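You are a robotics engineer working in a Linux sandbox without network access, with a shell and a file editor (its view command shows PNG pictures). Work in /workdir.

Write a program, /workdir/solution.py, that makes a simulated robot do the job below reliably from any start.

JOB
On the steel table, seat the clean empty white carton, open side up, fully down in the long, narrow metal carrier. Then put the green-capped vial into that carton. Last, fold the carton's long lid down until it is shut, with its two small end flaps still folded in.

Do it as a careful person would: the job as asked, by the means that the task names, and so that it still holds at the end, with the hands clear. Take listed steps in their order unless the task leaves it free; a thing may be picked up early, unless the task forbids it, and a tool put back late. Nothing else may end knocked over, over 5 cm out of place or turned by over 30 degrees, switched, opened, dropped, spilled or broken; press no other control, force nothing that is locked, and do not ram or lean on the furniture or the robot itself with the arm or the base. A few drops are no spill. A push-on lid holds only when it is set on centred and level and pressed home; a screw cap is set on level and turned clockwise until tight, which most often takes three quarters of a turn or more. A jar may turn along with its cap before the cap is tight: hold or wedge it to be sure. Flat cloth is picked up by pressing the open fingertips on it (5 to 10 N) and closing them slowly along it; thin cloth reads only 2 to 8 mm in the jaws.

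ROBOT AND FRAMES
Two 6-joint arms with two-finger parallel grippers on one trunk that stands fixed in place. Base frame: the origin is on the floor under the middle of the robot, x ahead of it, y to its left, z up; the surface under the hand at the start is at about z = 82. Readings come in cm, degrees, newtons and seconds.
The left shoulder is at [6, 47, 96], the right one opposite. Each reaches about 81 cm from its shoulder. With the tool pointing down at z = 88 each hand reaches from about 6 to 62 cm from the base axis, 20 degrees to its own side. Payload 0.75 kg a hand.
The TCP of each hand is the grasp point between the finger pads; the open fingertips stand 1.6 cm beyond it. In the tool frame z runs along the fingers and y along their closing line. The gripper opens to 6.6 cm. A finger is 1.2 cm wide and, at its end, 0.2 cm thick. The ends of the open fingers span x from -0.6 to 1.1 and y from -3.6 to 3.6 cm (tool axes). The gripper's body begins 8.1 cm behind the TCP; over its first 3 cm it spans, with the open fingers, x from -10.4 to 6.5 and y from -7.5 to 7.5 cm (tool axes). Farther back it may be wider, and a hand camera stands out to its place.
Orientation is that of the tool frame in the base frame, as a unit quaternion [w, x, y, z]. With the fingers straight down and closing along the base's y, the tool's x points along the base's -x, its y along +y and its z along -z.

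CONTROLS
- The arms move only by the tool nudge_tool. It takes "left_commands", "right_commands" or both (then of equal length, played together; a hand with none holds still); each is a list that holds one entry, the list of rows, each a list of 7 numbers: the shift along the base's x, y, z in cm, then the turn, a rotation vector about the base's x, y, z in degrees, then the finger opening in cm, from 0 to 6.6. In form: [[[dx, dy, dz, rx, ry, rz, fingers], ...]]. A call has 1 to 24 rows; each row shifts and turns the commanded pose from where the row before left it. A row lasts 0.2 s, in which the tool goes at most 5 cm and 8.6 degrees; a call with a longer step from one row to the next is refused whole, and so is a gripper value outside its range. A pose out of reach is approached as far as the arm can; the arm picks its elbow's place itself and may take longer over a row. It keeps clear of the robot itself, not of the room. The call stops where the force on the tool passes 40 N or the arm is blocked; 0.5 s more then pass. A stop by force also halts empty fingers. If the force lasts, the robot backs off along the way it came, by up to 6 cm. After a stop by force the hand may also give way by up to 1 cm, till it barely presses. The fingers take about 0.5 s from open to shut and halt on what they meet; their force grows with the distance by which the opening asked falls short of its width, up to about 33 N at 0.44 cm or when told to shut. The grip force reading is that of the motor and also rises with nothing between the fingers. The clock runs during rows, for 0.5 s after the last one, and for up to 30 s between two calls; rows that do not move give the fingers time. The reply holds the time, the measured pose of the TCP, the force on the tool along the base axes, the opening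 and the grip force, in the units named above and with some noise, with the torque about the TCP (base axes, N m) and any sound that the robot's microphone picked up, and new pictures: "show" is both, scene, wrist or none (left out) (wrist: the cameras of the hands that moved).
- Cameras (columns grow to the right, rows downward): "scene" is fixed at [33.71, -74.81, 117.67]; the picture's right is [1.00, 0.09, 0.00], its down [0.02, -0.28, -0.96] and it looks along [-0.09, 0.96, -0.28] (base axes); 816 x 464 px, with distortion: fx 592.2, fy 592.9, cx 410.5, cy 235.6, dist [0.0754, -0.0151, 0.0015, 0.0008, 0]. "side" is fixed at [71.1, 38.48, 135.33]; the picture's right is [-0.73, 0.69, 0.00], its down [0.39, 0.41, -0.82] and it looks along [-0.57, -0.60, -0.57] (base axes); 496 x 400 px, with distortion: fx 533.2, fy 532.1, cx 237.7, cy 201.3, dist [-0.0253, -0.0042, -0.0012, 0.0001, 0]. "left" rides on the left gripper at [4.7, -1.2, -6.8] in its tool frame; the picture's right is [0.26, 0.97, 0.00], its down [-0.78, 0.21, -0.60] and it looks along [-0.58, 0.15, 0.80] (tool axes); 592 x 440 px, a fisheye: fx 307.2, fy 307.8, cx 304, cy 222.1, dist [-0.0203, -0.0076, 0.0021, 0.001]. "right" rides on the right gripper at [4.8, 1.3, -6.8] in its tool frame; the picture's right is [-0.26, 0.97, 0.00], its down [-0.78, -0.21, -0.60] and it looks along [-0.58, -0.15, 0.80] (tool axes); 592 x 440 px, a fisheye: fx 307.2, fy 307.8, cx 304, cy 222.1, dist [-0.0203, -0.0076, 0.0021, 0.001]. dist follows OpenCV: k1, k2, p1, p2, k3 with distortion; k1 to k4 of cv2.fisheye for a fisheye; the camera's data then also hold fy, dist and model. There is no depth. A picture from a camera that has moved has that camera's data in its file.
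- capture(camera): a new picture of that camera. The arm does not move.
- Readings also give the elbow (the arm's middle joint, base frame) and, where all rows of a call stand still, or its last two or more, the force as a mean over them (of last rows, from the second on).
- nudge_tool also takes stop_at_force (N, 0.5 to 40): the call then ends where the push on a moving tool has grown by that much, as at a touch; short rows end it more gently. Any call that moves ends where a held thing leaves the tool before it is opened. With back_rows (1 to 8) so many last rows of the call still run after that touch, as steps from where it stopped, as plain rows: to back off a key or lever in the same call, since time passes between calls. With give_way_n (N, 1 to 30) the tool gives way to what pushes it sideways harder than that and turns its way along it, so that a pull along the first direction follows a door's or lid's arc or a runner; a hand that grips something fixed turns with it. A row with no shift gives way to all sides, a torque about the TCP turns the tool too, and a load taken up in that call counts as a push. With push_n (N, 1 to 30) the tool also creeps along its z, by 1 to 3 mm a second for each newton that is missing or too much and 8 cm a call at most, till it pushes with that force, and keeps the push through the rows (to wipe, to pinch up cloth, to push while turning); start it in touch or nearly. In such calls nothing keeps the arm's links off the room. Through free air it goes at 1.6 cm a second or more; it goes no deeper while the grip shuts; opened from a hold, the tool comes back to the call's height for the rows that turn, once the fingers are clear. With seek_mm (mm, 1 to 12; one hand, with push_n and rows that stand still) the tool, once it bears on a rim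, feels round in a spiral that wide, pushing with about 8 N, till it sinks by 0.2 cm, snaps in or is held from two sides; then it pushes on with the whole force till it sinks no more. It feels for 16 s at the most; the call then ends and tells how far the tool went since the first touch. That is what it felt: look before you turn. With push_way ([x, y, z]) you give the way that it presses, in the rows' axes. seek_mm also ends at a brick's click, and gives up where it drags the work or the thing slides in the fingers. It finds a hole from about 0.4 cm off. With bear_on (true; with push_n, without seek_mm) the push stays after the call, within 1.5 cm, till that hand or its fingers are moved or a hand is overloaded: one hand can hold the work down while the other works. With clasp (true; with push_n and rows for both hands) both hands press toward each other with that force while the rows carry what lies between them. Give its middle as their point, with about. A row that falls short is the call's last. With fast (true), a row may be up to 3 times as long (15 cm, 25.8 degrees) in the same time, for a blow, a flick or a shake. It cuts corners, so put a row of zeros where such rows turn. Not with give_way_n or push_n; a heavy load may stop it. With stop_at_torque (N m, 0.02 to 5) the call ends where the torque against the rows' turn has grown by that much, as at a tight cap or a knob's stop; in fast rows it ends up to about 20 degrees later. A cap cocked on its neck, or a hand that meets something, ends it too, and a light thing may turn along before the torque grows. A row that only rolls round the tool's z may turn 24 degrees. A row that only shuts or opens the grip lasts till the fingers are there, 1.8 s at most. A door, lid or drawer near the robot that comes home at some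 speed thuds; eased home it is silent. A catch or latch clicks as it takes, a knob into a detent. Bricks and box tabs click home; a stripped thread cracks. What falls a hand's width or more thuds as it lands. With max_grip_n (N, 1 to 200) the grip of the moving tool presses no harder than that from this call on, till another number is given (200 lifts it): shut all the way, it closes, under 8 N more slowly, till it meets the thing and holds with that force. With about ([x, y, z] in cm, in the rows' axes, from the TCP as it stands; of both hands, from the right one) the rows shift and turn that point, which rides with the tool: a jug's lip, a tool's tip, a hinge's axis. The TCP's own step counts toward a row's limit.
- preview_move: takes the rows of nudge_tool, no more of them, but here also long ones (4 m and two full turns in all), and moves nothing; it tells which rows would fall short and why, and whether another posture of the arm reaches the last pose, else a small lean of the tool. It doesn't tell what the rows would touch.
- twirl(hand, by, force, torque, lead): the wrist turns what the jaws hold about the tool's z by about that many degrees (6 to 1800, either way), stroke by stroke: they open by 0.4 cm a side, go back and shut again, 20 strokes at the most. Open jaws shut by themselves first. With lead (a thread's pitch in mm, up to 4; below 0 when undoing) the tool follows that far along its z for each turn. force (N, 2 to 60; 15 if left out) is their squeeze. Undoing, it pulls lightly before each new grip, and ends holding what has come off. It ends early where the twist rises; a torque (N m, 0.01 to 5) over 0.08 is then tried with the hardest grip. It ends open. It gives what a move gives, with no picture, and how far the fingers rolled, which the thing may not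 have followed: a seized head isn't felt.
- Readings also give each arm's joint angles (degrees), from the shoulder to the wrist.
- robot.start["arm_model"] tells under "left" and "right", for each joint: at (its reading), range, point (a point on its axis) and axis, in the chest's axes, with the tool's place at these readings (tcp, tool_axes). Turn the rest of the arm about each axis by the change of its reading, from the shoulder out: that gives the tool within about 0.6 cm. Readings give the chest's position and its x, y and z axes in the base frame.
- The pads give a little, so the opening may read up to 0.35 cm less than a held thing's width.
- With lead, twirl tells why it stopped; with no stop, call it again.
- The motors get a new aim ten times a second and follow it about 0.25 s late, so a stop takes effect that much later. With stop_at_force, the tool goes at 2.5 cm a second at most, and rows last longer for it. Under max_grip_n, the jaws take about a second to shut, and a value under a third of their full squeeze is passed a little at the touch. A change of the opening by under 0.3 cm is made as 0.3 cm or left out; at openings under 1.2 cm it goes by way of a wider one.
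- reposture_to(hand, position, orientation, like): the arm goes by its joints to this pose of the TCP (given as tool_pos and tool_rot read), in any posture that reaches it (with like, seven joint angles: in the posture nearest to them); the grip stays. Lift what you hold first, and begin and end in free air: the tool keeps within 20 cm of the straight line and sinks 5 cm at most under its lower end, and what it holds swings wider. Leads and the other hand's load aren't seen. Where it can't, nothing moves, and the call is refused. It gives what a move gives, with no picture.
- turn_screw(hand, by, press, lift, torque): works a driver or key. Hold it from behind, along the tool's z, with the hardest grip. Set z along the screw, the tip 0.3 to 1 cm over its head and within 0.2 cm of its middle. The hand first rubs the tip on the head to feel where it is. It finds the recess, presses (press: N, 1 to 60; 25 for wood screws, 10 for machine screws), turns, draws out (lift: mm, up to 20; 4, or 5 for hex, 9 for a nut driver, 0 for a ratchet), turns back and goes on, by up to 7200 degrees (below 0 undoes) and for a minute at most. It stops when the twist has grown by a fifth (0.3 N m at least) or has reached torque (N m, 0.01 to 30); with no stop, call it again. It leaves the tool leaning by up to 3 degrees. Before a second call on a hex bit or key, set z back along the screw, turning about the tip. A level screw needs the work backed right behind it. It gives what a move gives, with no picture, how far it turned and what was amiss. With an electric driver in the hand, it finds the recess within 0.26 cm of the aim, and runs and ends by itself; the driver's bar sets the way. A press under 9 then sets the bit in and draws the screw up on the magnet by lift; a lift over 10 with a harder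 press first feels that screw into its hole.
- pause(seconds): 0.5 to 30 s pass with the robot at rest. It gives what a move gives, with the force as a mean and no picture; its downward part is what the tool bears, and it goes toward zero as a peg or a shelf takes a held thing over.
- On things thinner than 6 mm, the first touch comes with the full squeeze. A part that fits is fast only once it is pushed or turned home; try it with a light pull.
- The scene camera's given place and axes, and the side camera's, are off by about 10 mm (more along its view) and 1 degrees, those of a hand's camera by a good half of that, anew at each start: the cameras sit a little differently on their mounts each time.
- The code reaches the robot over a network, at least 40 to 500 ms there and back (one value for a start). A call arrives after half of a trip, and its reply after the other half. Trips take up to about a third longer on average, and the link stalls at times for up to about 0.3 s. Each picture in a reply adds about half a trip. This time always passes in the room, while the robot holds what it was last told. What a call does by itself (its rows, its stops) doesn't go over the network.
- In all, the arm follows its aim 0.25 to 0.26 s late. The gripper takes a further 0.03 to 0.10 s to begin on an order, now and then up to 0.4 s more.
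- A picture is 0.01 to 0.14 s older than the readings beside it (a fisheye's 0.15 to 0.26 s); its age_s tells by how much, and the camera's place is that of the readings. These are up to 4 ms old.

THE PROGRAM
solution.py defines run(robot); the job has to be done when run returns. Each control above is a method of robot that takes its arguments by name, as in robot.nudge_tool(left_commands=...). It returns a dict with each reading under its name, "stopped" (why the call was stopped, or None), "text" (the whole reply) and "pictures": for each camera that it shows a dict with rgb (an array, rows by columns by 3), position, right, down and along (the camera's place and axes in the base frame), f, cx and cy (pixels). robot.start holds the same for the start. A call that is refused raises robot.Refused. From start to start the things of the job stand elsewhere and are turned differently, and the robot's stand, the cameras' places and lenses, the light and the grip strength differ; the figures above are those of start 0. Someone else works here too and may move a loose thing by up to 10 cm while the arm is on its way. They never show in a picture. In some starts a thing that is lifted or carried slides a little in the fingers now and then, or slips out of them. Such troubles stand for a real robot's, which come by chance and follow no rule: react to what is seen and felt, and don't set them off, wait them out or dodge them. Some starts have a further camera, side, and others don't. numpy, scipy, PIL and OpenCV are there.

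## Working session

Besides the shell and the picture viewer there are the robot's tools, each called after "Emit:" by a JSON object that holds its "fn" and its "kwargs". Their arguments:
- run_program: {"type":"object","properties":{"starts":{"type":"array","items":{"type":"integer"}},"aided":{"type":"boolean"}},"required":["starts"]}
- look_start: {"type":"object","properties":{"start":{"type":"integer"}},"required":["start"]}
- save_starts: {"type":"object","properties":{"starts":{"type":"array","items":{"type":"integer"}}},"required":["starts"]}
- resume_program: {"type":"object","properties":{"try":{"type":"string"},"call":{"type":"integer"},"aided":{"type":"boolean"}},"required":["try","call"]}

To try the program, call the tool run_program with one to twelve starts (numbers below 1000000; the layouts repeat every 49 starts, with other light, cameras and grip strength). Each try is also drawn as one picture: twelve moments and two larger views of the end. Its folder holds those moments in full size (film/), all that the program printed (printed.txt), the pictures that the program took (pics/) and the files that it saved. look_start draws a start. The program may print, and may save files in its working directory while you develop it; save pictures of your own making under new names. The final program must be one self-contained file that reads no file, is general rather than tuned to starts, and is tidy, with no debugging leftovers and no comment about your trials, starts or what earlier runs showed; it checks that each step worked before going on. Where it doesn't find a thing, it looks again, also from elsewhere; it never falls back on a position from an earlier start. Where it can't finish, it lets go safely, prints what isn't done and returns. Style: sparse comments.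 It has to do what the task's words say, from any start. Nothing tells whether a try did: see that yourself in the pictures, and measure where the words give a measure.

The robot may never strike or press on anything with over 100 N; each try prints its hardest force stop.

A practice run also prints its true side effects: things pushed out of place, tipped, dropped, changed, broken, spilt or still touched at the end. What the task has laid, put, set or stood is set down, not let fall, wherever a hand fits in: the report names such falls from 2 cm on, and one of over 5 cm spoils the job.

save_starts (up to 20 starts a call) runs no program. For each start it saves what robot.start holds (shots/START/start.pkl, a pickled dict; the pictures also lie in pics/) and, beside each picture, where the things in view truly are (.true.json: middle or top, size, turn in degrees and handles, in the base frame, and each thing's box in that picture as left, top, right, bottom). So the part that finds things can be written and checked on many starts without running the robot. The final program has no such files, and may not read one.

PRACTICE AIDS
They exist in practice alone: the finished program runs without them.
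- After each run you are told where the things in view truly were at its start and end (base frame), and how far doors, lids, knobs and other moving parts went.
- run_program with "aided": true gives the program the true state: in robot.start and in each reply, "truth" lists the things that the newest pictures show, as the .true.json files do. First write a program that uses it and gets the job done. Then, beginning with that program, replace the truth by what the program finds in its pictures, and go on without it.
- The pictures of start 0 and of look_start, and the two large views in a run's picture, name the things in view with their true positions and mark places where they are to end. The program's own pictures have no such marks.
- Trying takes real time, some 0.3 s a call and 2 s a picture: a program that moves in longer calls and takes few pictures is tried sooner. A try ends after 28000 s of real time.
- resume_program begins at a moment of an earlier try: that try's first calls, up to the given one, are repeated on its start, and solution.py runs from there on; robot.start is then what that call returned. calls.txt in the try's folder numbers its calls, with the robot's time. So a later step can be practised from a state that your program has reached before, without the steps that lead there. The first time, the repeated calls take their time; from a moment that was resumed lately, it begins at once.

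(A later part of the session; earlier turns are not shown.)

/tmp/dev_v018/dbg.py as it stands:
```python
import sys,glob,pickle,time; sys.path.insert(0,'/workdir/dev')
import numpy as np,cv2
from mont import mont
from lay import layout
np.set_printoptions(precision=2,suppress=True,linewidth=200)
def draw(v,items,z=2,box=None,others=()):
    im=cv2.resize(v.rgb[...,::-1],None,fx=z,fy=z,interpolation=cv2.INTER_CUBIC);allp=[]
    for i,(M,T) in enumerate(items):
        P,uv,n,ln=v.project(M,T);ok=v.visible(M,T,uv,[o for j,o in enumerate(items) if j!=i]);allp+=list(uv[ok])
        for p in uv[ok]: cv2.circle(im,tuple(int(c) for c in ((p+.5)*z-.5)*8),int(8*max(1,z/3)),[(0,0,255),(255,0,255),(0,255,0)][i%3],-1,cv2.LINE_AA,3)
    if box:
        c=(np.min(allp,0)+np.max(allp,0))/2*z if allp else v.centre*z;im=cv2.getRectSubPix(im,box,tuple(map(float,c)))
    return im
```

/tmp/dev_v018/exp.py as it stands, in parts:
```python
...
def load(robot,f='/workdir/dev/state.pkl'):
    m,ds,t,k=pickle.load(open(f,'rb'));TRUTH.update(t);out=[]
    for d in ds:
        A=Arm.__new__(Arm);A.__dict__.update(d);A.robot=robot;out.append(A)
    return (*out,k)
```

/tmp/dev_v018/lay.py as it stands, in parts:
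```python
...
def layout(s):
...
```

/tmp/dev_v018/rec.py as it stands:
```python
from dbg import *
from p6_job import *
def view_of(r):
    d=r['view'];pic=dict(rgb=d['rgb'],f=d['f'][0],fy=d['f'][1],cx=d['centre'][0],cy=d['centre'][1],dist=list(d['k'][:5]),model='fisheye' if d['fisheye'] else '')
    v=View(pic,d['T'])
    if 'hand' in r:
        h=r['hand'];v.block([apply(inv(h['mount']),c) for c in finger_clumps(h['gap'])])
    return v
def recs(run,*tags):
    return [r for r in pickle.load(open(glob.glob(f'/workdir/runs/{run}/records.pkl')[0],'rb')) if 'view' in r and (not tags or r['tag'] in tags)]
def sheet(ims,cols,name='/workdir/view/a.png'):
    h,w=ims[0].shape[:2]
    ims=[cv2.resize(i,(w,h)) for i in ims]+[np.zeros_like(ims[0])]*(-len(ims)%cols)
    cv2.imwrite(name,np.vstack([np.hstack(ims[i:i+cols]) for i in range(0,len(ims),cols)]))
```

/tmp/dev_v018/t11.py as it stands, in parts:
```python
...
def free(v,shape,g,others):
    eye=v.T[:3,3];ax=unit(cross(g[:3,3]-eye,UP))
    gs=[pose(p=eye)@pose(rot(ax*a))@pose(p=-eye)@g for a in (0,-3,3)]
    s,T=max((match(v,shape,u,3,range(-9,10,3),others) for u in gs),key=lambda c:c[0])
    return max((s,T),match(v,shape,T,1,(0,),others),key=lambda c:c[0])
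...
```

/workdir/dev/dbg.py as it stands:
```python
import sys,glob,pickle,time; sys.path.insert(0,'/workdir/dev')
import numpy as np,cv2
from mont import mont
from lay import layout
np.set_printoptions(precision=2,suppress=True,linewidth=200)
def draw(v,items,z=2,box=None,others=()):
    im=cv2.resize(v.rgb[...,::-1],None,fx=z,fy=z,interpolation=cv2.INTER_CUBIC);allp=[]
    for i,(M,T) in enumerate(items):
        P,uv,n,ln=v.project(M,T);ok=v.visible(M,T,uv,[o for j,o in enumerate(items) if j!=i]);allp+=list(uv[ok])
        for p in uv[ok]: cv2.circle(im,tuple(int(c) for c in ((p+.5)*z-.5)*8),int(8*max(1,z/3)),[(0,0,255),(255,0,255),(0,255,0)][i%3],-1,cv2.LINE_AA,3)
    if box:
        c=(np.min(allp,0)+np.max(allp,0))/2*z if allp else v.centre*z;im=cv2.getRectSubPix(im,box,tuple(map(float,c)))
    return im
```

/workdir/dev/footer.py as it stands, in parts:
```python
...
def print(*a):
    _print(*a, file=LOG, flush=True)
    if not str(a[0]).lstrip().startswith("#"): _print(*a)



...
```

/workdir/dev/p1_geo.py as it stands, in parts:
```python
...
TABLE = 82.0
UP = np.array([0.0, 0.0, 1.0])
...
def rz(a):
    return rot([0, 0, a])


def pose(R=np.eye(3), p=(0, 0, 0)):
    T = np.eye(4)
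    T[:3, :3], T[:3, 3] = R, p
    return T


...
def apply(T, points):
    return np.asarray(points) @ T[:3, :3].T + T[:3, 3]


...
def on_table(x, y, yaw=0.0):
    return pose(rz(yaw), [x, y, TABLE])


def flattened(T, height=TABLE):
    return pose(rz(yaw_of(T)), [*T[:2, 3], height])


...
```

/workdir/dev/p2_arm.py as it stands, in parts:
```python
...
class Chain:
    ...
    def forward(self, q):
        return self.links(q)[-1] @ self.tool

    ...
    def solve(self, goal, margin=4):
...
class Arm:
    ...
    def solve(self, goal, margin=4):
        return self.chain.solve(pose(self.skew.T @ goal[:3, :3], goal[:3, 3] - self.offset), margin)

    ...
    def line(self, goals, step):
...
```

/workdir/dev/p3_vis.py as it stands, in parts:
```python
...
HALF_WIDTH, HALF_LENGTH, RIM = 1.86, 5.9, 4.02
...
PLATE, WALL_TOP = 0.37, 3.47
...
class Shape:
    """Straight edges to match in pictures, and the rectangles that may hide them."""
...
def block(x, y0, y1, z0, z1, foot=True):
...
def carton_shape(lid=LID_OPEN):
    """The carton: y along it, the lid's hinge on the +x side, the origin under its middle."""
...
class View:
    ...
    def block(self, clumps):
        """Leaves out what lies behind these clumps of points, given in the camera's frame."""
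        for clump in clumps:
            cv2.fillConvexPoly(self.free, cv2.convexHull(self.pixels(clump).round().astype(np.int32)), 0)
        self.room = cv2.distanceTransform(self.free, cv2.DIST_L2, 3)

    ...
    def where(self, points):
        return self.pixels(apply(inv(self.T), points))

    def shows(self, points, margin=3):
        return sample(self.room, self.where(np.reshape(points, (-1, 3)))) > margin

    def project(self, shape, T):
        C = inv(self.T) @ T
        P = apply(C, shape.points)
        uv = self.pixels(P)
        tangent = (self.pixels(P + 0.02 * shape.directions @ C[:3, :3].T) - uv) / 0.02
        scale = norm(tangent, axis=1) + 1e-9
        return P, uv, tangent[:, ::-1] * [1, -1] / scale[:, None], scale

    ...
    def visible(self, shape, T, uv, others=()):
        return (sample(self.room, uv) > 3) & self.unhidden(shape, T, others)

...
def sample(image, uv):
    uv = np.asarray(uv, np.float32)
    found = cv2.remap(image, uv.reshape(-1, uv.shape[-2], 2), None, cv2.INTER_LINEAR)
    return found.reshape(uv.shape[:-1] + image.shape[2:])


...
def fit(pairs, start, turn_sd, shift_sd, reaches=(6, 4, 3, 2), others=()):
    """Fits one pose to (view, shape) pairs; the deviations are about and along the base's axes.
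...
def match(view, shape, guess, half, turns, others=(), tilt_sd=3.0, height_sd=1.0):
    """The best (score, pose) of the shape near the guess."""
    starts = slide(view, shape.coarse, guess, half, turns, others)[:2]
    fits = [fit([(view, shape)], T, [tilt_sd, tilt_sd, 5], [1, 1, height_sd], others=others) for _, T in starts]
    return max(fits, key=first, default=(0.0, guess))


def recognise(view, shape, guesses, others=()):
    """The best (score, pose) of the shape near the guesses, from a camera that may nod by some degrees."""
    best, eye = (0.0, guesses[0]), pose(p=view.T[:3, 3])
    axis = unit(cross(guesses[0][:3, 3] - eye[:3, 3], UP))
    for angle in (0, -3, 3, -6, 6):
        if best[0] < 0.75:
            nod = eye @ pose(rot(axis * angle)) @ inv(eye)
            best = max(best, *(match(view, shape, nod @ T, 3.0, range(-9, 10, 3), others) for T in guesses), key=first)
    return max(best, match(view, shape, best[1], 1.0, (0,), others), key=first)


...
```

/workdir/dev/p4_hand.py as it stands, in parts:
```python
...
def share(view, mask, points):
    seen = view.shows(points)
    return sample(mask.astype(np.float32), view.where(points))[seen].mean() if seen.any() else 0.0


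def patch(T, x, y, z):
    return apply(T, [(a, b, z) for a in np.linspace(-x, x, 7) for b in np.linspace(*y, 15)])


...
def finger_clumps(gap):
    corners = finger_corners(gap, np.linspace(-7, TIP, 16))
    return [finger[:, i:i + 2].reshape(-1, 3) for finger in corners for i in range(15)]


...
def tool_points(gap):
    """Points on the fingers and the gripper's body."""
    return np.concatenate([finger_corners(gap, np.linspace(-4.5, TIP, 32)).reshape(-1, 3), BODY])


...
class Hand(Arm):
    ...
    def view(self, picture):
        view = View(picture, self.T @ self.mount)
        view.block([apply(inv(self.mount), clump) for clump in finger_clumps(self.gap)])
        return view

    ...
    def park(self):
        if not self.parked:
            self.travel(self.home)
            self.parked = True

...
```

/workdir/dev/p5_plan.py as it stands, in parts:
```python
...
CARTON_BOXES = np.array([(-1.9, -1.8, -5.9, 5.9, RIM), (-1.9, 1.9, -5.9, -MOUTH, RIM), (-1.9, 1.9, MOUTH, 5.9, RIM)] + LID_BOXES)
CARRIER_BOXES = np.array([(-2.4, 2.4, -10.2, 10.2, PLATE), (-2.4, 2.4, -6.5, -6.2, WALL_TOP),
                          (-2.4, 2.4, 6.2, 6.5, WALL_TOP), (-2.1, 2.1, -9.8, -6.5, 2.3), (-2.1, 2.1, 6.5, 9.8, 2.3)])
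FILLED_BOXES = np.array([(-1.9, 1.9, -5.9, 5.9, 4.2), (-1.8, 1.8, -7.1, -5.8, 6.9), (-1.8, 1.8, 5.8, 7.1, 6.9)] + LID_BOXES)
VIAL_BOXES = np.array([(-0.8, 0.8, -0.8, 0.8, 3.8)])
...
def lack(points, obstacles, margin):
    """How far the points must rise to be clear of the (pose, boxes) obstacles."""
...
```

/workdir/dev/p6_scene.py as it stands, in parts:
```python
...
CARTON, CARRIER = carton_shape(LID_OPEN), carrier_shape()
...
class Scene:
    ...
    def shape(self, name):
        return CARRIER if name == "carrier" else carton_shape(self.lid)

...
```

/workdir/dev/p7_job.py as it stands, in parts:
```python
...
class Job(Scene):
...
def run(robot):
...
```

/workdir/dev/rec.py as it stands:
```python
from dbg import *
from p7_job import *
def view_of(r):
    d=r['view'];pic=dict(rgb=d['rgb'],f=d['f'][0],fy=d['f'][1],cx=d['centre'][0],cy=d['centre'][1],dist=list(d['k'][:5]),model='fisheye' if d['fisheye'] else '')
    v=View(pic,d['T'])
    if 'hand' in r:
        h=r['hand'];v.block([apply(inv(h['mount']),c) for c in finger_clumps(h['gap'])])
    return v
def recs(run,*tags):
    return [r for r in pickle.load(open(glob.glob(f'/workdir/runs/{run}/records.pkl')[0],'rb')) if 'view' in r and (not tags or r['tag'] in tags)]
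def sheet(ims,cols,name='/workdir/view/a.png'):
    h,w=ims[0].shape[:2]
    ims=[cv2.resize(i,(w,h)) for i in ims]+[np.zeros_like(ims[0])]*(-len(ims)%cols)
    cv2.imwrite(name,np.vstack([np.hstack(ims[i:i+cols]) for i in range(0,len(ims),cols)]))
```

```bash
cd /workdir && cp -r dev /tmp/dev_v022 && cat > dev/sim.py <<'E'
"""Kinematics-only dry run: perception replaced by truth, checks reach and clearance."""
from dbg import *
import builtins, traceback
import p2_arm,p4_hand,p5_plan,p6_scene,p7_job
from p7_job import *
builtins.log=lambda tag,**k: W.note(tag,k)
class World:
    def note(s,tag,k):
        if tag=='leg':
            l=k['leg'];s.line.append(f"{s.step[0]}{s.step[5]}:{l.hand.side[0]} t{np.degrees(np.arccos(-l.grip[2,2])):.0f} c{l.cost:.1f}"+('' if k['direct'] else f' via{l.target[:2,3].round()}'))
W=World()
class Rb:
    class Refused(Exception): pass
st=pickle.load(open('/workdir/shots/0/start.pkl','rb'))
class FV(View):
    def __init__(s,T,free):
        p=st['pictures']['left'];s.T=T;s.f=np.array([p['f'],p['fy']]);s.centre=np.array([p['cx'],p['cy']]);s.k=np.r_[p['dist'],np.zeros(5)];s.fisheye=True
        s.h,s.w=p['rgb'].shape[:2];s.free=free.copy()
FREE=View(st['pictures']['left']).free
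BOX=np.array([(-5,5,-5,5,5.5)])
def look(s):
    v=FV(s.T@s.mount,FREE);v.block([apply(inv(s.mount),c) for c in finger_clumps(s.gap)]);return v
def follow(s,path,wait=0,**o):
    J=W.J
    for i,q in enumerate(path):
        T=s.chain.forward(q);s.reading=T;s.q=s.target=q;s.gap=s.opening
        W.elbow=min(W.elbow,q[2])
        P=apply(T,tool_points(round(s.opening,1)));held=J.load.name if J.load else None
        if held: P=np.r_[P,apply(J.load.T,J.load.points)];W.t[held]=J.load.T
        obs={'F':(W.F,FILLED_BOXES),'carrier':(W.t['carrier'],CARRIER_BOXES),'vial':(W.t['vial'],VIAL_BOXES),'carton':(W.t['carton'],CARTON_BOXES)}
        fn=[f.name for f in traceback.extract_stack()]
        for n,o in obs.items():
            if n==held or (n=='vial' and (J.put_in or W.lid<130)) or (n=='carton' and ('squeeze' in fn or 'push_lid' in fn or W.lid<130)): continue
            d=lack(P+[0,0,0.0],[o],0.0) if P[:,2].min()>TABLE else lack(P[P[:,2]>TABLE],[o],0.0)
            if d>0.3:
                k=(n,[f for f in fn if f not in('follow','glide','move','<module>','sim','run','swing','<lambda>','wrapped')][-1]);W.hit[k]=max(W.hit.get(k,0),round(d,1))
    return True
def jaws(s,o,**k):
    s.opening=float(o);s.gap=max(o,1.5)
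Hand.look=look;Hand.follow=follow;Hand.jaws=jaws;Hand.send=lambda s,*a,**k:True;Hand.settle=lambda s,*a,**k:0.0
def sync(s): s.adrift=False
Hand.sync=sync
p4_hand.find_mount=lambda m,shots:(m,1.0)
def seen(view,name,least):
    f=view.shows(apply(W.t[name],W.J.shape(name).points)).mean()
    if f<least+0.1: W.line.append(f'[{name} seen {f:.2f}]')
    return f>=least
def study(s,hand,view,name):
    if not seen(view,name,0.55): return False
    setattr(s,name,W.t[name]);s.lid=W.lid;return True
def refine(s,view,name,half=0.9,least=0.45):
    seen(view,name,0.1);setattr(s,name,W.t[name])
def see_vial(s,hand,view,within):
    ok=view.shows(apply(W.t['vial'],[0,0,3.6]),8).all()
    if ok: s.vial=pose(s.vial[:3,:3],W.t['vial'][:3,3])
    else: W.line.append('[vial unseen]')
    return ok
def check_hold(s):
    setattr(s,s.load.name,s.load.T);return s.load.hand.look()
def get_ready(s):
    for h in s.hands: h.park()
    s.carton,s.carrier,s.vial,s.filled=W.t['carton'],W.t['carrier'],W.t['vial'],[W.F]
Job.study=study;Job.refine=refine;Job.see_vial=see_vial;Job.check_hold=check_hold;Job.get_ready=get_ready
Job.overviews=lambda s:iter(());Job.sightings=lambda *a,**k:[];Job.fixed_views=lambda s:[]
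p7_job.holds_vial=lambda v,C: norm((inv(C)@W.t['vial'])[:2,3])<2.5
_rel=Job.release
def release(s,*a,**k):
    n=s.load.name;T=W.t[n];W.t[n]=flattened(T,TABLE+(PLATE if n=='carton' and norm(T[:2,3]-W.t['carrier'][:2,3])<1.5 else 0))
    if n=='vial' and T[2,3]>83.3: W.line.append(f'drop{T[2,3]-82.45:.1f}')
    return _rel(s,*a,**k)
Job.release=release
_push=Job.push_lid
def push(s,hand,R,along):
    W.line.append(f'L:{hand.side[0]} t{np.degrees(np.arccos(-R[2,2])):.0f} a{abs(along)}');_push(s,hand,R,along);W.lid=0
Job.push_lid=push
_init=Job.__init__
def init(s,r): W.J=s;_init(s,r)
Job.__init__=init
for n in('survey','seat_carton','load_vial','fold_lid'):
    def w(f,n):
        def wrapped(s):
            W.step=n
            try: return f(s)
            except Trouble as e:
                W.line.append('!!%s@%s'%(e,'/'.join(x.name for x in traceback.extract_tb(e.__traceback__)[1:])));W.bad+=1
                if W.bad>1: raise StopIteration
                raise
        return wrapped
    setattr(Job,n,w(getattr(Job,n),n))
p7_job.print=lambda *a:None
def sim(s,jig=None):
    l=layout(s);t=time.time()
    W.t=dict(carton=on_table(*l['C']),carrier=on_table(*l['K']),vial=on_table(*l['V']));W.F=on_table(l['V'][0]+22,l['V'][1]+36.3,-86)
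    if jig: jig(W.t)
    W.line=[];W.hit={};W.elbow=99;W.bad=0;W.lid=130;W.step='start '
    r=Rb();r.start=st
    try: p7_job.run(r)
    except StopIteration: pass
    print(f'{s:2}',' '.join(W.line),f'e{W.elbow:.0f}',W.hit or '',f'{time.time()-t:.0f}s',flush=True)
if __name__=='__main__':
    for s in eval(sys.argv[1]): sim(s)
E
cd dev && (OMP_NUM_THREADS=1 python sim.py "range(0,49,2)" > /tmp/s0.txt 2>&1 & OMP_NUM_THREADS=1 python sim.py "range(1,49,2)" > /tmp/s1.txt 2>&1; wait); sort -n /tmp/s0.txt /tmp/s1.txt | cut -c1-330 | sed 's/np.float64//g'
```

```text
 0 sc:r t25 c1.3 lv:r t0 c0.0 L:r t0 a0 e59 {('carrier', 'insert'): (1.4)} 1s
 1 sc:l t20 c5.4 lv:l t30 c2.5 L:r t35 a0 e42 {('carrier', 'insert'): (1.4)} 1s
 2 sc:l t25 c1.5 lv:r t10 c0.2 L:r t10 a0 e51 {('carrier', 'insert'): (1.4)} 1s
 3 sc:l t15 c0.3 lv:r t5 c0.1 L:r t0 a0 e50 {('carrier', 'insert'): (1.4)} 1s
 4 sc:l t10 c0.8 lv:l t35 c3.6 L:r t25 a0 e28 {('carrier', 'insert'): (1.4)} 1s
 5 sc:l t20 c1.1 lv:r t5 c0.1 L:r t0 a0 e52 {('carrier', 'insert'): (1.4)} 1s
 6 sc:l t15 c0.4 lv:r t15 c0.5 L:l t20 a0 e52 {('carrier', 'insert'): (1.4)} 1s
 7 sc:l t30 c2.2 lv:l t40 c8.8 drop1.6 L:l t25 a0 e51 {('carrier', 'insert'): (1.4)} 1s
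 8 sc:l t20 c11.9 via[40. -3.] sc:r t5 c0.0 lv:r t0 c0.0 L:r t0 a0 e42 {('carrier', 'insert'): (1.4)} 1s
 9 sc:l t10 c0.2 lv:r t20 c1.0 L:l t0 a0 e51 {('carrier', 'insert'): (1.4)} 1s
10 sc:l t5 c0.1 lv:r t20 c0.9 L:l t15 a0 e50 {('carrier', 'insert'): (1.4)} 1s
11 sc:r t25 c1.8 lv:r t0 c0.0 L:r t0 a0 e52 {('carrier', 'insert'): (1.4)} 1s
12 sc:r t25 c5.7 lv:r t10 c0.3 L:r t15 a0 e44 {('carrier', 'insert'): (1.4)} 1s
13 sc:l t20 c6.5 !!there is no level way there@seat_carton/carry/level_path sc:l t20 c6.5 !!there is no level way there@seat_carton/carry/level_path e26  1s
14 sc:l t5 c6.7 via[32.  3.] sc:r t10 c0.1 lv:r t0 c0.0 L:r t0 a0 e58 {('carrier', 'insert'): (1.4)} 1s
15 sc:l t5 c1.1 !!a place is out of reach@seat_carton/sight/travel/move/glide/line sc:l t5 c1.1 !!a place is out of reach@seat_carton/sight/travel/move/glide/line e50  0s
16 sc:l t5 c0.1 lv:r t5 c0.1 L:l t5 a0 e58 {('carrier', 'insert'): (1.4)} 1s
17 sc:l t5 c0.1 lv:r t15 c0.6 L:l t5 a0 e55 {('carrier', 'insert'): (1.4)} 1s
18 sc:l t45 c11.0 lv:r t20 c0.9 L:l t35 a3 e41 {('carrier', 'insert'): (1.4)} 1s
19 sc:l t40 c6.3 lv:l t40 c8.7 drop1.2 L:l t45 a3 e31 {('carrier', 'insert'): (1.4)} 1s
20 sc:r t10 c0.3 lv:r t0 c0.0 L:r t0 a0 e57 {('carrier', 'insert'): (1.4)} 1s
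21 sc:l t35 c5.1 !!a place is out of reach@seat_carton/pinch/sight/travel/swing sc:l t35 c5.1 !!a place is out of reach@seat_carton/pinch/sight/travel/swing e52  1s
22 sc:l t10 c0.1 lv:r t0 c0.0 L:r t0 a0 e56 {('carrier', 'insert'): (1.4)} 1s
23 sc:r t35 c4.0 lv:r t10 c0.3 L:r t10 a0 e52 {('carrier', 'insert'): (1.4)} 1s
24 sc:r t20 c1.5 lv:r t0 c0.0 L:r t0 a0 e41 {('carrier', 'insert'): (1.4)} 0s
25 sc:l t0 c7.1 via[33.  0.] sc:r t5 c0.7 lv:r t5 c0.1 L:r t20 a0 e52 {('carrier', 'insert'): (1.4)} 1s
26 sc:r t30 c2.0 lv:r t0 c0.0 L:r t0 a0 e59 {('carrier', 'insert'): (1.4)} 1s
27 sc:l t25 c1.7 lv:r t5 c0.1 L:r t0 a0 e52 {('carrier', 'insert'): (1.4)} 1s
28 sc:l t5 c54.3 lv:l t35 c3.4 L:l t0 a0 e50 {('F', 'pinch'): (6.2), ('F', 'carry'): (3.0), ('carrier', 'insert'): (1.4)} 1s
29 sc:l t15 c0.7 lv:r t0 c0.1 L:r t0 a0 e54 {('carrier', 'insert'): (1.4)} 1s
30 sc:l t5 c0.1 lv:r t0 c0.0 L:r t0 a0 e50 {('carrier', 'insert'): (1.4)} 1s
31 sc:l t40 c29.2 lv:r t0 c22.5 via[42. -9.] lv:l t40 c16.5 drop1.8 L:l t40 a2 e32 {('carrier', 'insert'): (1.4), ('F', 'insert'): (1.3), ('F', 'release'): (0.7), ('vial', 'release'): (1.4)} 1s
32 sc:l t15 c17.7 via[50. 15.] sc:l t45 c9.7 !!a place is out of reach@seat_carton/pinch/sight/travel/move/glide/line sc:l t45 c9.7 !!a place is out of reach@seat_carton/pinch/sight/travel/move/glide/line e43  1s
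33 sc:l t45 c7.2 lv:r t20 c0.9 L:r t15 a0 e33 {('carrier', 'insert'): (1.4)} 1s
34 sc:l t20 c8.0 !!a place is out of reach@seat_carton/sight/travel/move/glide/line sc:l t20 c8.0 !!a place is out of reach@seat_carton/sight/travel/move/glide/line e52  1s
35 sc:r t35 c3.8 lv:r t0 c0.0 L:r t0 a0 e52 {('carrier', 'insert'): (1.4)} 1s
36 sc:l t35 c3.6 lv:r t30 c2.3 L:l t25 a1 e51 {('carrier', 'insert'): (1.4)} 1s
37 sc:r t20 c0.9 lv:r t5 c0.1 L:r t5 a0 e50 {('carrier', 'insert'): (1.4)} 1s
38 sc:l t25 c2.9 lv:r t20 c0.9 L:r t15 a0 e37 {('carrier', 'insert'): (1.4)} 1s
39 sc:l t5 c6.1 via[31.  0.] sc:r t5 c0.0 lv:r t0 c0.0 L:r t0 a0 e54 {('carrier', 'insert'): (1.4)} 1s
40 sc:l t10 c2.4 lv:r t10 c7.0 via[38. -3.] lv:l t20 c0.8 L:l t30 a0 e45 {('carrier', 'insert'): (1.4), ('vial', 'release'): (1.5)} 2s
41 sc:l t10 c1.6 !!there is no level way there@seat_carton/carry/level_path sc:l t10 c1.6 !!there is no level way there@seat_carton/carry/level_path e30  1s
42 sc:l t5 c0.1 lv:r t10 c0.4 L:l t0 a0 e56 {('carrier', 'insert'): (1.4)} 1s
43 sc:l t25 c1.7 lv:r t0 c0.0 L:r t0 a0 e54 {('carrier', 'insert'): (1.4)} 1s
44 sc:l t35 c3.8 lv:r t0 c0.0 L:r t0 a0 e52 {('carrier', 'insert'): (1.4)} 1s
45 sc:l t35 c8.7 lv:r t0 c0.0 L:r t10 a0 e39 {('carrier', 'insert'): (1.4)} 1s
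46 sc:l t10 c0.1 lv:r t0 c0.0 L:r t0 a0 e50 {('carrier', 'insert'): (1.4)} 0s
47 sc:l t15 c0.8 lv:r t0 c0.0 L:r t0 a0 e51 {('carrier', 'insert'): (1.4)} 1s
48 sc:r t20 c1.3 lv:r t0 c0.0 L:r t0 a0 e55 {('carrier', 'insert'): (1.4)} 0s
```

```bash
cd /workdir/dev && cat > t17.py <<'E'
from sim import *
import sim as S
_line=Hand.line;_lp=Hand.level_path;_sw=Hand.swing
def q_(h,T):
    q=h.solve(T,-200);return None if q is None else q.round()
def d(T): return f"{T[:3,3].round(1)} z{T[:3,2].round(2)} x{T[:3,0].round(2)}"
def line(s,goals,step):
    try: return _line(s,goals,step)
    except Trouble:
        print('  line from',d(s.T),q_(s,s.T));[print('    to',d(g),q_(s,g)) for g in goals[-1:]];raise
def lp(s,a,b):
    try: return _lp(s,a,b)
    except Trouble:
        print('  lp from',d(a),q_(s,a),'\n    to',d(b),q_(s,b));raise
def sw(s,g,wait=0):
    try: return _sw(s,g,wait)
    except Trouble:
        print('  swing to',d(g),q_(s,g));raise
Hand.line=line;Hand.level_path=lp;Hand.swing=sw
for s in (13,15,21,32,34,41):
    print(s,{k:np.round(v,0) for k,v in layout(s).items()});sim(s)
c=W.J.hands[0].chain;print(c.limits,c.points,c.wrist,c.axes)
E
python t17.py 2>&1 | cut -c1-200 | awk '!seen[$0]++'
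```

```text
13 {'C': array([34., 11., 29.]), 'K': array([ 44.,  -0., -90.]), 'V': array([ 38., -19.])}
  lp from [32.  10.4 91.7] z[-0.17  0.3  -0.94] x[-0.46  0.82  0.34] [55. 36. 66. -2. 98. -6.] 
    to [48.7 -2.  91.7] z[ 0.34  0.   -0.94] x[0.94 0.   0.34] None
13 sc:l t20 c6.5 !!there is no level way there@seat_carton/carry/lp/level_path sc:l t20 c6.5 !!there is no level way there@seat_carton/carry/lp/level_path e26  1s
15 {'C': array([ 33.,  24., -99.]), 'K': array([35.,  5.,  6.]), 'V': array([ 26., -14.])}
  line from [32.9  3.  97. ] z[-0.01  0.09 -1.  ] x[ 0.1  -0.99 -0.09] [ 59.  38.  50.  -2.  96. 155.]
    to [36.1 -2.1 92.6] z[-0.01  0.09 -1.  ] x[ 0.1  -0.99 -0.09] None
15 sc:l t5 c1.1 !!a place is out of reach@seat_carton/sight/travel/move/glide/line/line sc:l t5 c1.1 !!a place is out of reach@seat_carton/sight/travel/move/glide/line/line e50  0s
21 {'C': array([42., 15., -4.]), 'K': array([41., -8., 75.]), 'V': array([ 39., -24.])}
  swing to [42.3  5.5 97. ] z[ 0.04  0.57 -0.82] x[-0.06 -0.82 -0.57] None
21 sc:l t35 c5.1 !!a place is out of reach@seat_carton/pinch/sight/travel/sw/swing sc:l t35 c5.1 !!a place is out of reach@seat_carton/pinch/sight/travel/sw/swing e52  1s
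32 {'C': array([ 49.,  12., 100.]), 'K': array([ 55.,   2., -80.]), 'V': array([ 44., -19.])}
  line from [38.8  8.6 97. ] z[ 0.45  0.54 -0.71] x[-0.45 -0.54 -0.71] [ 64.  43.  53. -41. 103. 111.]
    to [42.7  4.  94.6] z[ 0.45  0.54 -0.71] x[-0.45 -0.54 -0.71] None
32 sc:l t15 c17.7 via[50. 15.] sc:l t45 c9.7 !!a place is out of reach@seat_carton/pinch/sight/travel/move/glide/line/line sc:l t45 c9.7 !!a place is out of reach@seat_carton/pinch/sight/travel/move/g
34 {'C': array([34., 18., 59.]), 'K': array([36., -7., 80.]), 'V': array([ 38., -19.])}
  line from [35.2 -2.4 97. ] z[ 0.34 -0.06 -0.94] x[ 0.93 -0.16  0.34] [  65.   38.   52.  -17.   78. -123.]
    to [38.2 -7.5 93.1] z[ 0.34 -0.06 -0.94] x[ 0.93 -0.16  0.34] None
34 sc:l t20 c8.0 !!a place is out of reach@seat_carton/sight/travel/move/glide/line/line sc:l t20 c8.0 !!a place is out of reach@seat_carton/sight/travel/move/glide/line/line e52  1s
41 {'C': array([35.,  7., 25.]), 'K': array([33., -3., 88.]), 'V': array([ 24., -19.])}
  lp from [33.1  7.  91.8] z[-0.07  0.16 -0.98] x[-0.42  0.89  0.17] [57. 36. 65. -1. 89. -8.] 
    to [37.6 -5.1 91.8] z[ 0.17 -0.01 -0.98] x[ 0.98 -0.03  0.17] None
41 sc:l t10 c1.6 !!there is no level way there@seat_carton/carry/lp/level_path sc:l t10 c1.6 !!there is no level way there@seat_carton/carry/lp/level_path e30  0s
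[[-175.  175.]
 [-104.   70.]
 [   2.  178.]
 [-175.  175.]
 [-105.  126.]
 [-175.  175.]] [[  6.    47.    91.2 ]
 [  6.    47.    96.01]
 [ 12.16  36.38 124.02]
 [ 22.09  19.27 126.94]
 [ 27.05  10.71 128.4 ]
 [ 26.98  10.83 117.93]] [ -0.01   0.   -19.97] [[ 0.    0.   -1.  ]
 [ 0.86  0.5   0.  ]
 [-0.5   0.86 -0.15]
 [ 0.87  0.5  -0.  ]
 [ 0.01 -0.01  1.  ]]
```

```bash
cd /workdir/dev && cat > t18.py <<'E'
from rec import *
import builtins;builtins.log=lambda *a,**k:None
for f in sorted(glob.glob('/workdir/runs/0[12][089]_*/records.pkl')):
    run=f.split('/')[-2]
    if run<'018': continue
    R=pickle.load(open(f,'rb'));line=run
    for i,r in enumerate(R):
        if r['tag']=='refine' and r['shape']=='K' and R[i-1]['tag']=='held':
            v=view_of(r);h=R[i-1];C=h['hand']['T']@inv(h['grip']);o=[(CARTON,C)]
            uv=v.project(CARRIER,r['T'])[1];vis=v.visible(CARRIER,r['T'],uv,o).mean()
            a=match(v,CARRIER,r['guess'],2.0,(-2,0,2),o,0.7,0.25)[0]
            b=match(v,CARRIER,r['guess']@pose(rz(180)),2.0,(-2,0,2),o,0.7,0.25)[0]
            w=[match(v,CARRIER,r['guess']@pose(rz(t),[x,y,0]),2.0,(-2,0,2),o,0.7,0.25)[0] for x,y,t in[(-5,0,0),(4,0,0),(0,4,0),(0,-5,0),(-4,3,20),(0,0,25)]]
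            line+=f" | vis {vis:.2f} s {a:.2f} flip {b:.2f} wrong {np.round(w,2)}"
    print(line)
E
python t18.py
```

```text
018_start1 | vis 0.18 s 0.81 flip 0.53 wrong [0.21 0.44 0.49 0.42 0.24 0.3 ]
018_start12 | vis 0.25 s 0.79 flip 0.73 wrong [0.3  0.79 0.48 0.57 0.18 0.23]
018_start18 | vis 0.24 s 0.69 flip 0.69 wrong [0.28 0.83 0.37 0.42 0.16 0.14] | vis 0.16 s 0.65 flip 0.63 wrong [0.2  0.   0.28 0.33 0.21 0.66] | vis 0.27 s 0.59 flip 0.62 wrong [0.28 0.55 0.34 0.36 0.22 0.33] | vis 0.29 s 0.45 flip 0.45 wrong [0.27 0.62 0.45 0.41 0.18 0.3 ] | vis 0.25 s 0.68 flip 0.63 wrong [0.29 0.62 0.43 0.51 0.18 0.25] | vis 0.06 s 0.77 flip 0.76 wrong [0.17 0.   0.28 0.4  0.23 0.  ] | vis 0.13 s 0.49 flip 0.45 wrong [0.3  0.   0.22 0.29 0.22 0.54]
018_start2 | vis 0.16 s 0.85 flip 0.67 wrong [0.02 0.27 0.45 0.53 0.24 0.21]
018_start7 | vis 0.15 s 0.63 flip 0.56 wrong [0.29 0.63 0.38 0.4  0.13 0.17] | vis 0.20 s 0.66 flip 0.67 wrong [0.28 0.75 0.5  0.36 0.21 0.2 ]
018_start8 | vis 0.29 s 0.80 flip 0.80 wrong [0.25 0.53 0.54 0.59 0.17 0.29]
019_start10
019_start11 | vis 0.17 s 0.70 flip 0.59 wrong [0.47 0.32 0.45 0.42 0.23 0.25] | vis 0.21 s 0.72 flip 0.60 wrong [0.41 0.44 0.48 0.52 0.27 0.28]
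019_start4 | vis 0.23 s 0.80 flip 0.76 wrong [0.31 0.68 0.69 0.51 0.09 0.3 ]
019_start5 | vis 0.15 s 0.75 flip 0.54 wrong [0.52 0.23 0.38 0.51 0.32 0.49]
019_start6 | vis 0.18 s 0.66 flip 0.52 wrong [0.29 0.59 0.   0.43 0.28 0.25]
019_start9 | vis 0.23 s 0.73 flip 0.57 wrong [0.15 0.24 0.48 0.69 0.18 0.14]
020_start10 | vis 0.27 s 0.74 flip 0.71 wrong [0.27 0.63 0.59 0.44 0.07 0.2 ]
020_start18 | vis 0.23 s 0.65 flip 0.63 wrong [0.27 0.72 0.4  0.61 0.16 0.17]
020_start19 | vis 0.08 s 0.71 flip 0.57 wrong [0.   0.19 0.48 0.63 0.   0.3 ]
020_start28 | vis 0.04 s 0.65 flip 0.69 wrong [0.11 0.   0.   0.31 0.2  0.21]
020_start31 | vis 0.09 s 0.46 flip 0.59 wrong [0.16 0.   0.4  0.27 0.4  0.62]
020_start32
```

```bash
cd /workdir/dev && cat > t19.py <<'E'
from rec import *
import builtins;builtins.log=lambda *a,**k:None
TOP=Shape([[(x,-5.5,RIM+.03),(x,5.5,RIM+.03)] for x in(-HALF_WIDTH,HALF_WIDTH)])
def stats(v,C,K):
    g=v.features[...,0]
    top=share(v,g,patch(C,1.4,(-5.2,5.2),RIM));sd=np.sqrt(max(0,share(v,g*g,patch(C,1.4,(-5.2,5.2),RIM))-top**2))
    tb=np.median(g[v.free>0])
    e=[fit([(v,Shape([ed]))],C,[.1]*3,[.05]*3,(2,))[0] for ed in TOP.edges]
    return f"top {top:.0f} sd {sd:.0f} med {tb:.0f} edges {np.round(e,2)}"
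ims=[]
for f in sorted(glob.glob('/workdir/runs/0[12][089]_*/records.pkl')):
    run=f.split('/')[-2]
    if run<'018': continue
    R=pickle.load(open(f,'rb'));n=0;m=0
    for i,r in enumerate(R):
        if r['tag']=='recognise' and r['shape']=='K' and n<2 and norm((inv(r['truth']['K'])@r['truth']['C'])[:2,3])>5:
            n+=1;v=view_of(r);s,C=match(v,carton_shape(0),r['T']@pose(p=PLATE*UP),1.5,(-3,0,3),[(CARRIER,r['T'])],.5,.1)
            print(run,'bare %.2f'%s,stats(v,C,r['T']))
        if r['truth'].get('lid',99)<5 and m<1 and (r['tag']=='seated' or r['tag']=='recognise' and r['shape']=='C'):
            m+=1;v=view_of(r);C=r['T']@r['seat'] if 'seat' in r else r['T']
            print(run,'   SHUT',r.get('s',r.get('score')),stats(v,C,None));ims.append(v.rgb[...,::-1])
sheet([cv2.resize(i,None,fx=.6,fy=.6) for i in ims[:12]],4)
E
python t19.py
```

```text
018_start1 bare 0.67 top 94 sd 43 med 143 edges [0.18 0.17]
018_start1 bare 0.62 top 96 sd 53 med 125 edges [0.42 0.1 ]
018_start1    SHUT 0.8124662843058679 top 240 sd 3 med 123 edges [0.02 0.27]
018_start12 bare 0.74 top 101 sd 23 med 121 edges [0.35 0.21]
018_start12 bare 0.56 top 82 sd 12 med 140 edges [0.02 0.08]
018_start12    SHUT 0.8281948456511979 top 235 sd 2 med 124 edges [0.08 0.54]
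018_start18 bare 0.61 top 80 sd 19 med 138 edges [0.51 0.42]
018_start18 bare 0.61 top 85 sd 17 med 153 edges [0.46 0.57]
018_start2 bare 0.77 top 148 sd 51 med 172 edges [0.08 0.28]
018_start2 bare 0.59 top 88 sd 48 med 134 edges [0.09 0.07]
018_start2    SHUT 0.8436512013306932 top 231 sd 2 med 145 edges [0.04 0.2 ]
018_start7 bare 0.57 top 87 sd 25 med 133 edges [0.04 0.15]
018_start7 bare 0.55 top 62 sd 16 med 114 edges [0.   0.15]
018_start7    SHUT 0.8106728263454207 top 203 sd 8 med 116 edges [0.02 0.35]
018_start8 bare 0.65 top 120 sd 24 med 156 edges [0.66 0.14]
018_start8 bare 0.71 top 127 sd 25 med 162 edges [0.56 0.22]
018_start8    SHUT 0.879197953761898 top 234 sd 2 med 150 edges [0.01 0.28]
019_start11 bare 0.75 top 125 sd 52 med 115 edges [0.5 0.5]
019_start11 bare 0.59 top 142 sd 64 med 145 edges [0.4  0.09]
019_start11    SHUT 0.8007187184314846 top 254 sd 1 med 163 edges [0.  0.4]
019_start4 bare 0.65 top 115 sd 15 med 150 edges [0.24 0.27]
019_start4 bare 0.66 top 154 sd 71 med 182 edges [0.53 0.06]
019_start4    SHUT 0.8165937122914022 top 234 sd 1 med 129 edges [0.03 0.71]
019_start5 bare 0.85 top 154 sd 51 med 157 edges [0.58 0.21]
019_start5 bare 0.61 top 112 sd 55 med 148 edges [0.39 0.38]
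019_start5    SHUT 0.8870861703500876 top 240 sd 6 med 153 edges [0.04 0.25]
019_start6 bare 0.69 top 116 sd 34 med 142 edges [0.2  0.45]
019_start6 bare 0.64 top 127 sd 65 med 135 edges [0.47 0.08]
019_start6    SHUT 0.8146219444876952 top 232 sd 6 med 138 edges [0.03 0.22]
019_start9 bare 0.66 top 81 sd 20 med 121 edges [0.26 0.23]
019_start9 bare 0.57 top 86 sd 43 med 115 edges [0.44 0.27]
019_start9    SHUT 0.8691513379090939 top 196 sd 6 med 146 edges [0.   0.05]
020_start10 bare 0.60 top 122 sd 44 med 135 edges [0.04 0.08]
020_start10 bare 0.52 top 121 sd 54 med 127 edges [0.11 0.04]
020_start10    SHUT [0.54 0.81 0.13 1.93] top 218 sd 4 med 119 edges [0.01 0.32]
020_start18 bare 0.60 top 80 sd 18 med 138 edges [0.33 0.48]
020_start18 bare 0.58 top 77 sd 10 med 145 edges [0.23 0.22]
020_start18    SHUT [0.7  0.69 0.55 2.75] top 239 sd 5 med 148 edges [0.02 0.62]
020_start19 bare 0.63 top 99 sd 39 med 120 edges [0.11 0.07]
020_start19 bare 0.60 top 81 sd 27 med 121 edges [0.06 0.12]
020_start28 bare 0.59 top 132 sd 68 med 151 edges [0.42 0.03]
020_start28 bare 0.61 top 125 sd 76 med 123 edges [0.08 0.02]
020_start31 bare 0.46 top 86 sd 14 med 126 edges [0.01 0.03]
020_start31 bare 0.62 top 84 sd 32 med 141 edges [0.07 0.38]
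020_start31    SHUT [0.62 0.8  0.08 0.75] top 235 sd 4 med 142 edges [0.01 0.57]
020_start32 bare 0.68 top 122 sd 73 med 125 edges [0.51 0.13]
020_start32 bare 0.54 top 70 sd 21 med 105 edges [0.17 0.21]
```

View /workdir/view/a.png

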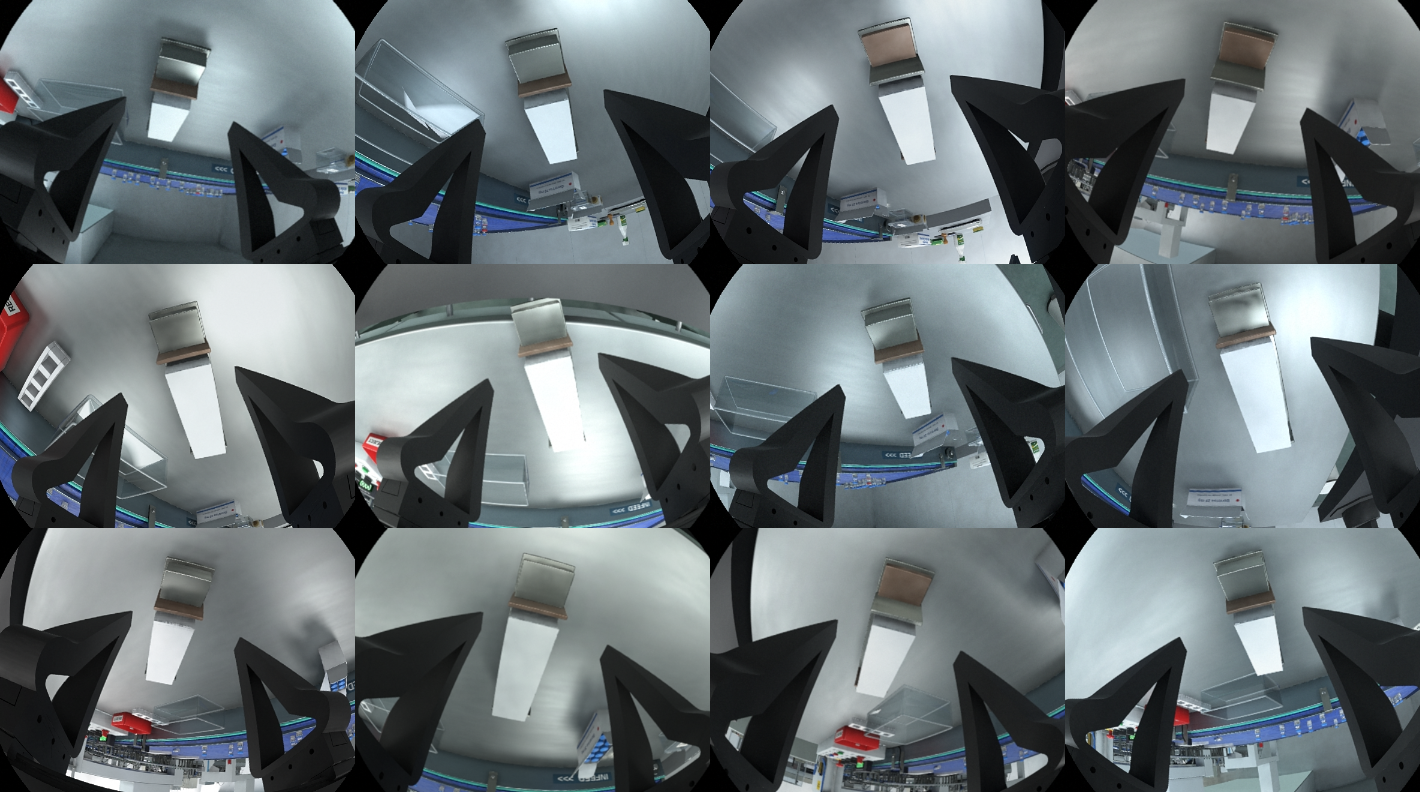

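```bash
cd /workdir/dev && cat > t19.py <<'E'
from rec import *
import builtins;builtins.log=lambda *a,**k:None
def stats(v,C):
    g=v.features[...,0]
    P=np.r_[patch(C,1.0,(3.5,5.3),RIM),patch(C,1.0,(-5.3,-3.5),RIM)];P=P[v.shows(P)]
    if not len(P): return np.nan
    return np.percentile(sample(g,v.where(P)),30)/np.median(g[v.free>0])
B=[];O=[];S=[]
for f in sorted(glob.glob('/workdir/runs/0[12][089]_*/records.pkl')):
    run=f.split('/')[-2]
    if run<'018': continue
    R=pickle.load(open(f,'rb'));n=0;m=0;o=[]
    for i,r in enumerate(R):
        if r['tag']=='recognise' and r['shape']=='K' and n<3 and norm((inv(r['truth']['K'])@r['truth']['C'])[:2,3])>5:
            n+=1;v=view_of(r)
            for lid in(0,130):
                s,C=match(v,carton_shape(lid),r['T']@pose(p=PLATE*UP),1.5,(-3,0,3),[(CARRIER,r['T'])],.5,.1);B.append(stats(v,C))
        if (r['tag']=='seated' or r['tag']=='recognise' and r['shape']=='C' and r['score']>.55) and m<10:
            C=r['T']@r['seat'] if 'seat' in r else r['T']
            if norm(C[:2,3]-r['truth']['C'][:2,3])>3: continue
            m+=1;v=view_of(r);o.append(stats(v,C))
    print(run,np.round(o,2))
print(np.sort(np.round(B,2))[-25:])
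E
python t19.py
```

```text
018_start1 [1.34 1.46 1.68 1.42 1.67 1.68 1.42 2.03 1.93]
018_start12 [1.35 1.4  1.81 1.83 1.39 1.38 1.85 1.87]
018_start18 [1.58 1.14 1.6  1.58 1.52 0.6  1.35 1.77 1.79 1.41]
018_start2 [1.46 1.61 1.73 1.34 1.35 1.56 1.56]
018_start7 [1.48 1.52 1.72 1.52 1.65 1.67 1.52 2.03 2.04 1.63]
018_start8 [1.68 1.23 1.48 1.31 1.6  1.55 1.53 1.59 1.54]
019_start10 []
019_start11 [1.39 1.52 1.61 1.63 1.45 1.57 1.27 1.29 1.48 1.56]
019_start4 [1.6  1.57 1.36 1.51 1.48 1.77 1.82]
019_start5 [1.56 1.6  1.77 1.35 1.3  1.27 1.58 1.57]
019_start6 [1.41 1.54 1.44 1.36 1.38 1.37 1.55 1.64]
019_start9 [1.69 1.72 1.47 1.4  1.36 1.29 1.31]
020_start10 [1.53 1.35 1.49 1.4  1.39 1.83 1.82 1.81 1.79]
020_start18 [1.57 1.14 1.45 1.45 1.5  1.56 1.54 1.5  1.57]
020_start19 [1.44 1.36 1.82 1.75 1.75 2.02 0.46]
020_start28 [1.59 1.58 1.53 1.5  1.91 1.74 1.74 1.56]
020_start31 [1.35 1.64 1.55 1.54 1.52 1.57 1.64 1.57 1.56 1.62]
020_start32 [1.45 1.18 1.59 1.55 1.57 1.57 1.57 1.57 1.57 1.56]
[0.57 0.57 0.59 0.59 0.59 0.59 0.59 0.59 0.6  0.6  0.61 0.62 0.63 0.65 0.66 0.66 0.67 0.67 0.69 0.69 0.69 0.74 0.74 0.77 0.78]
```

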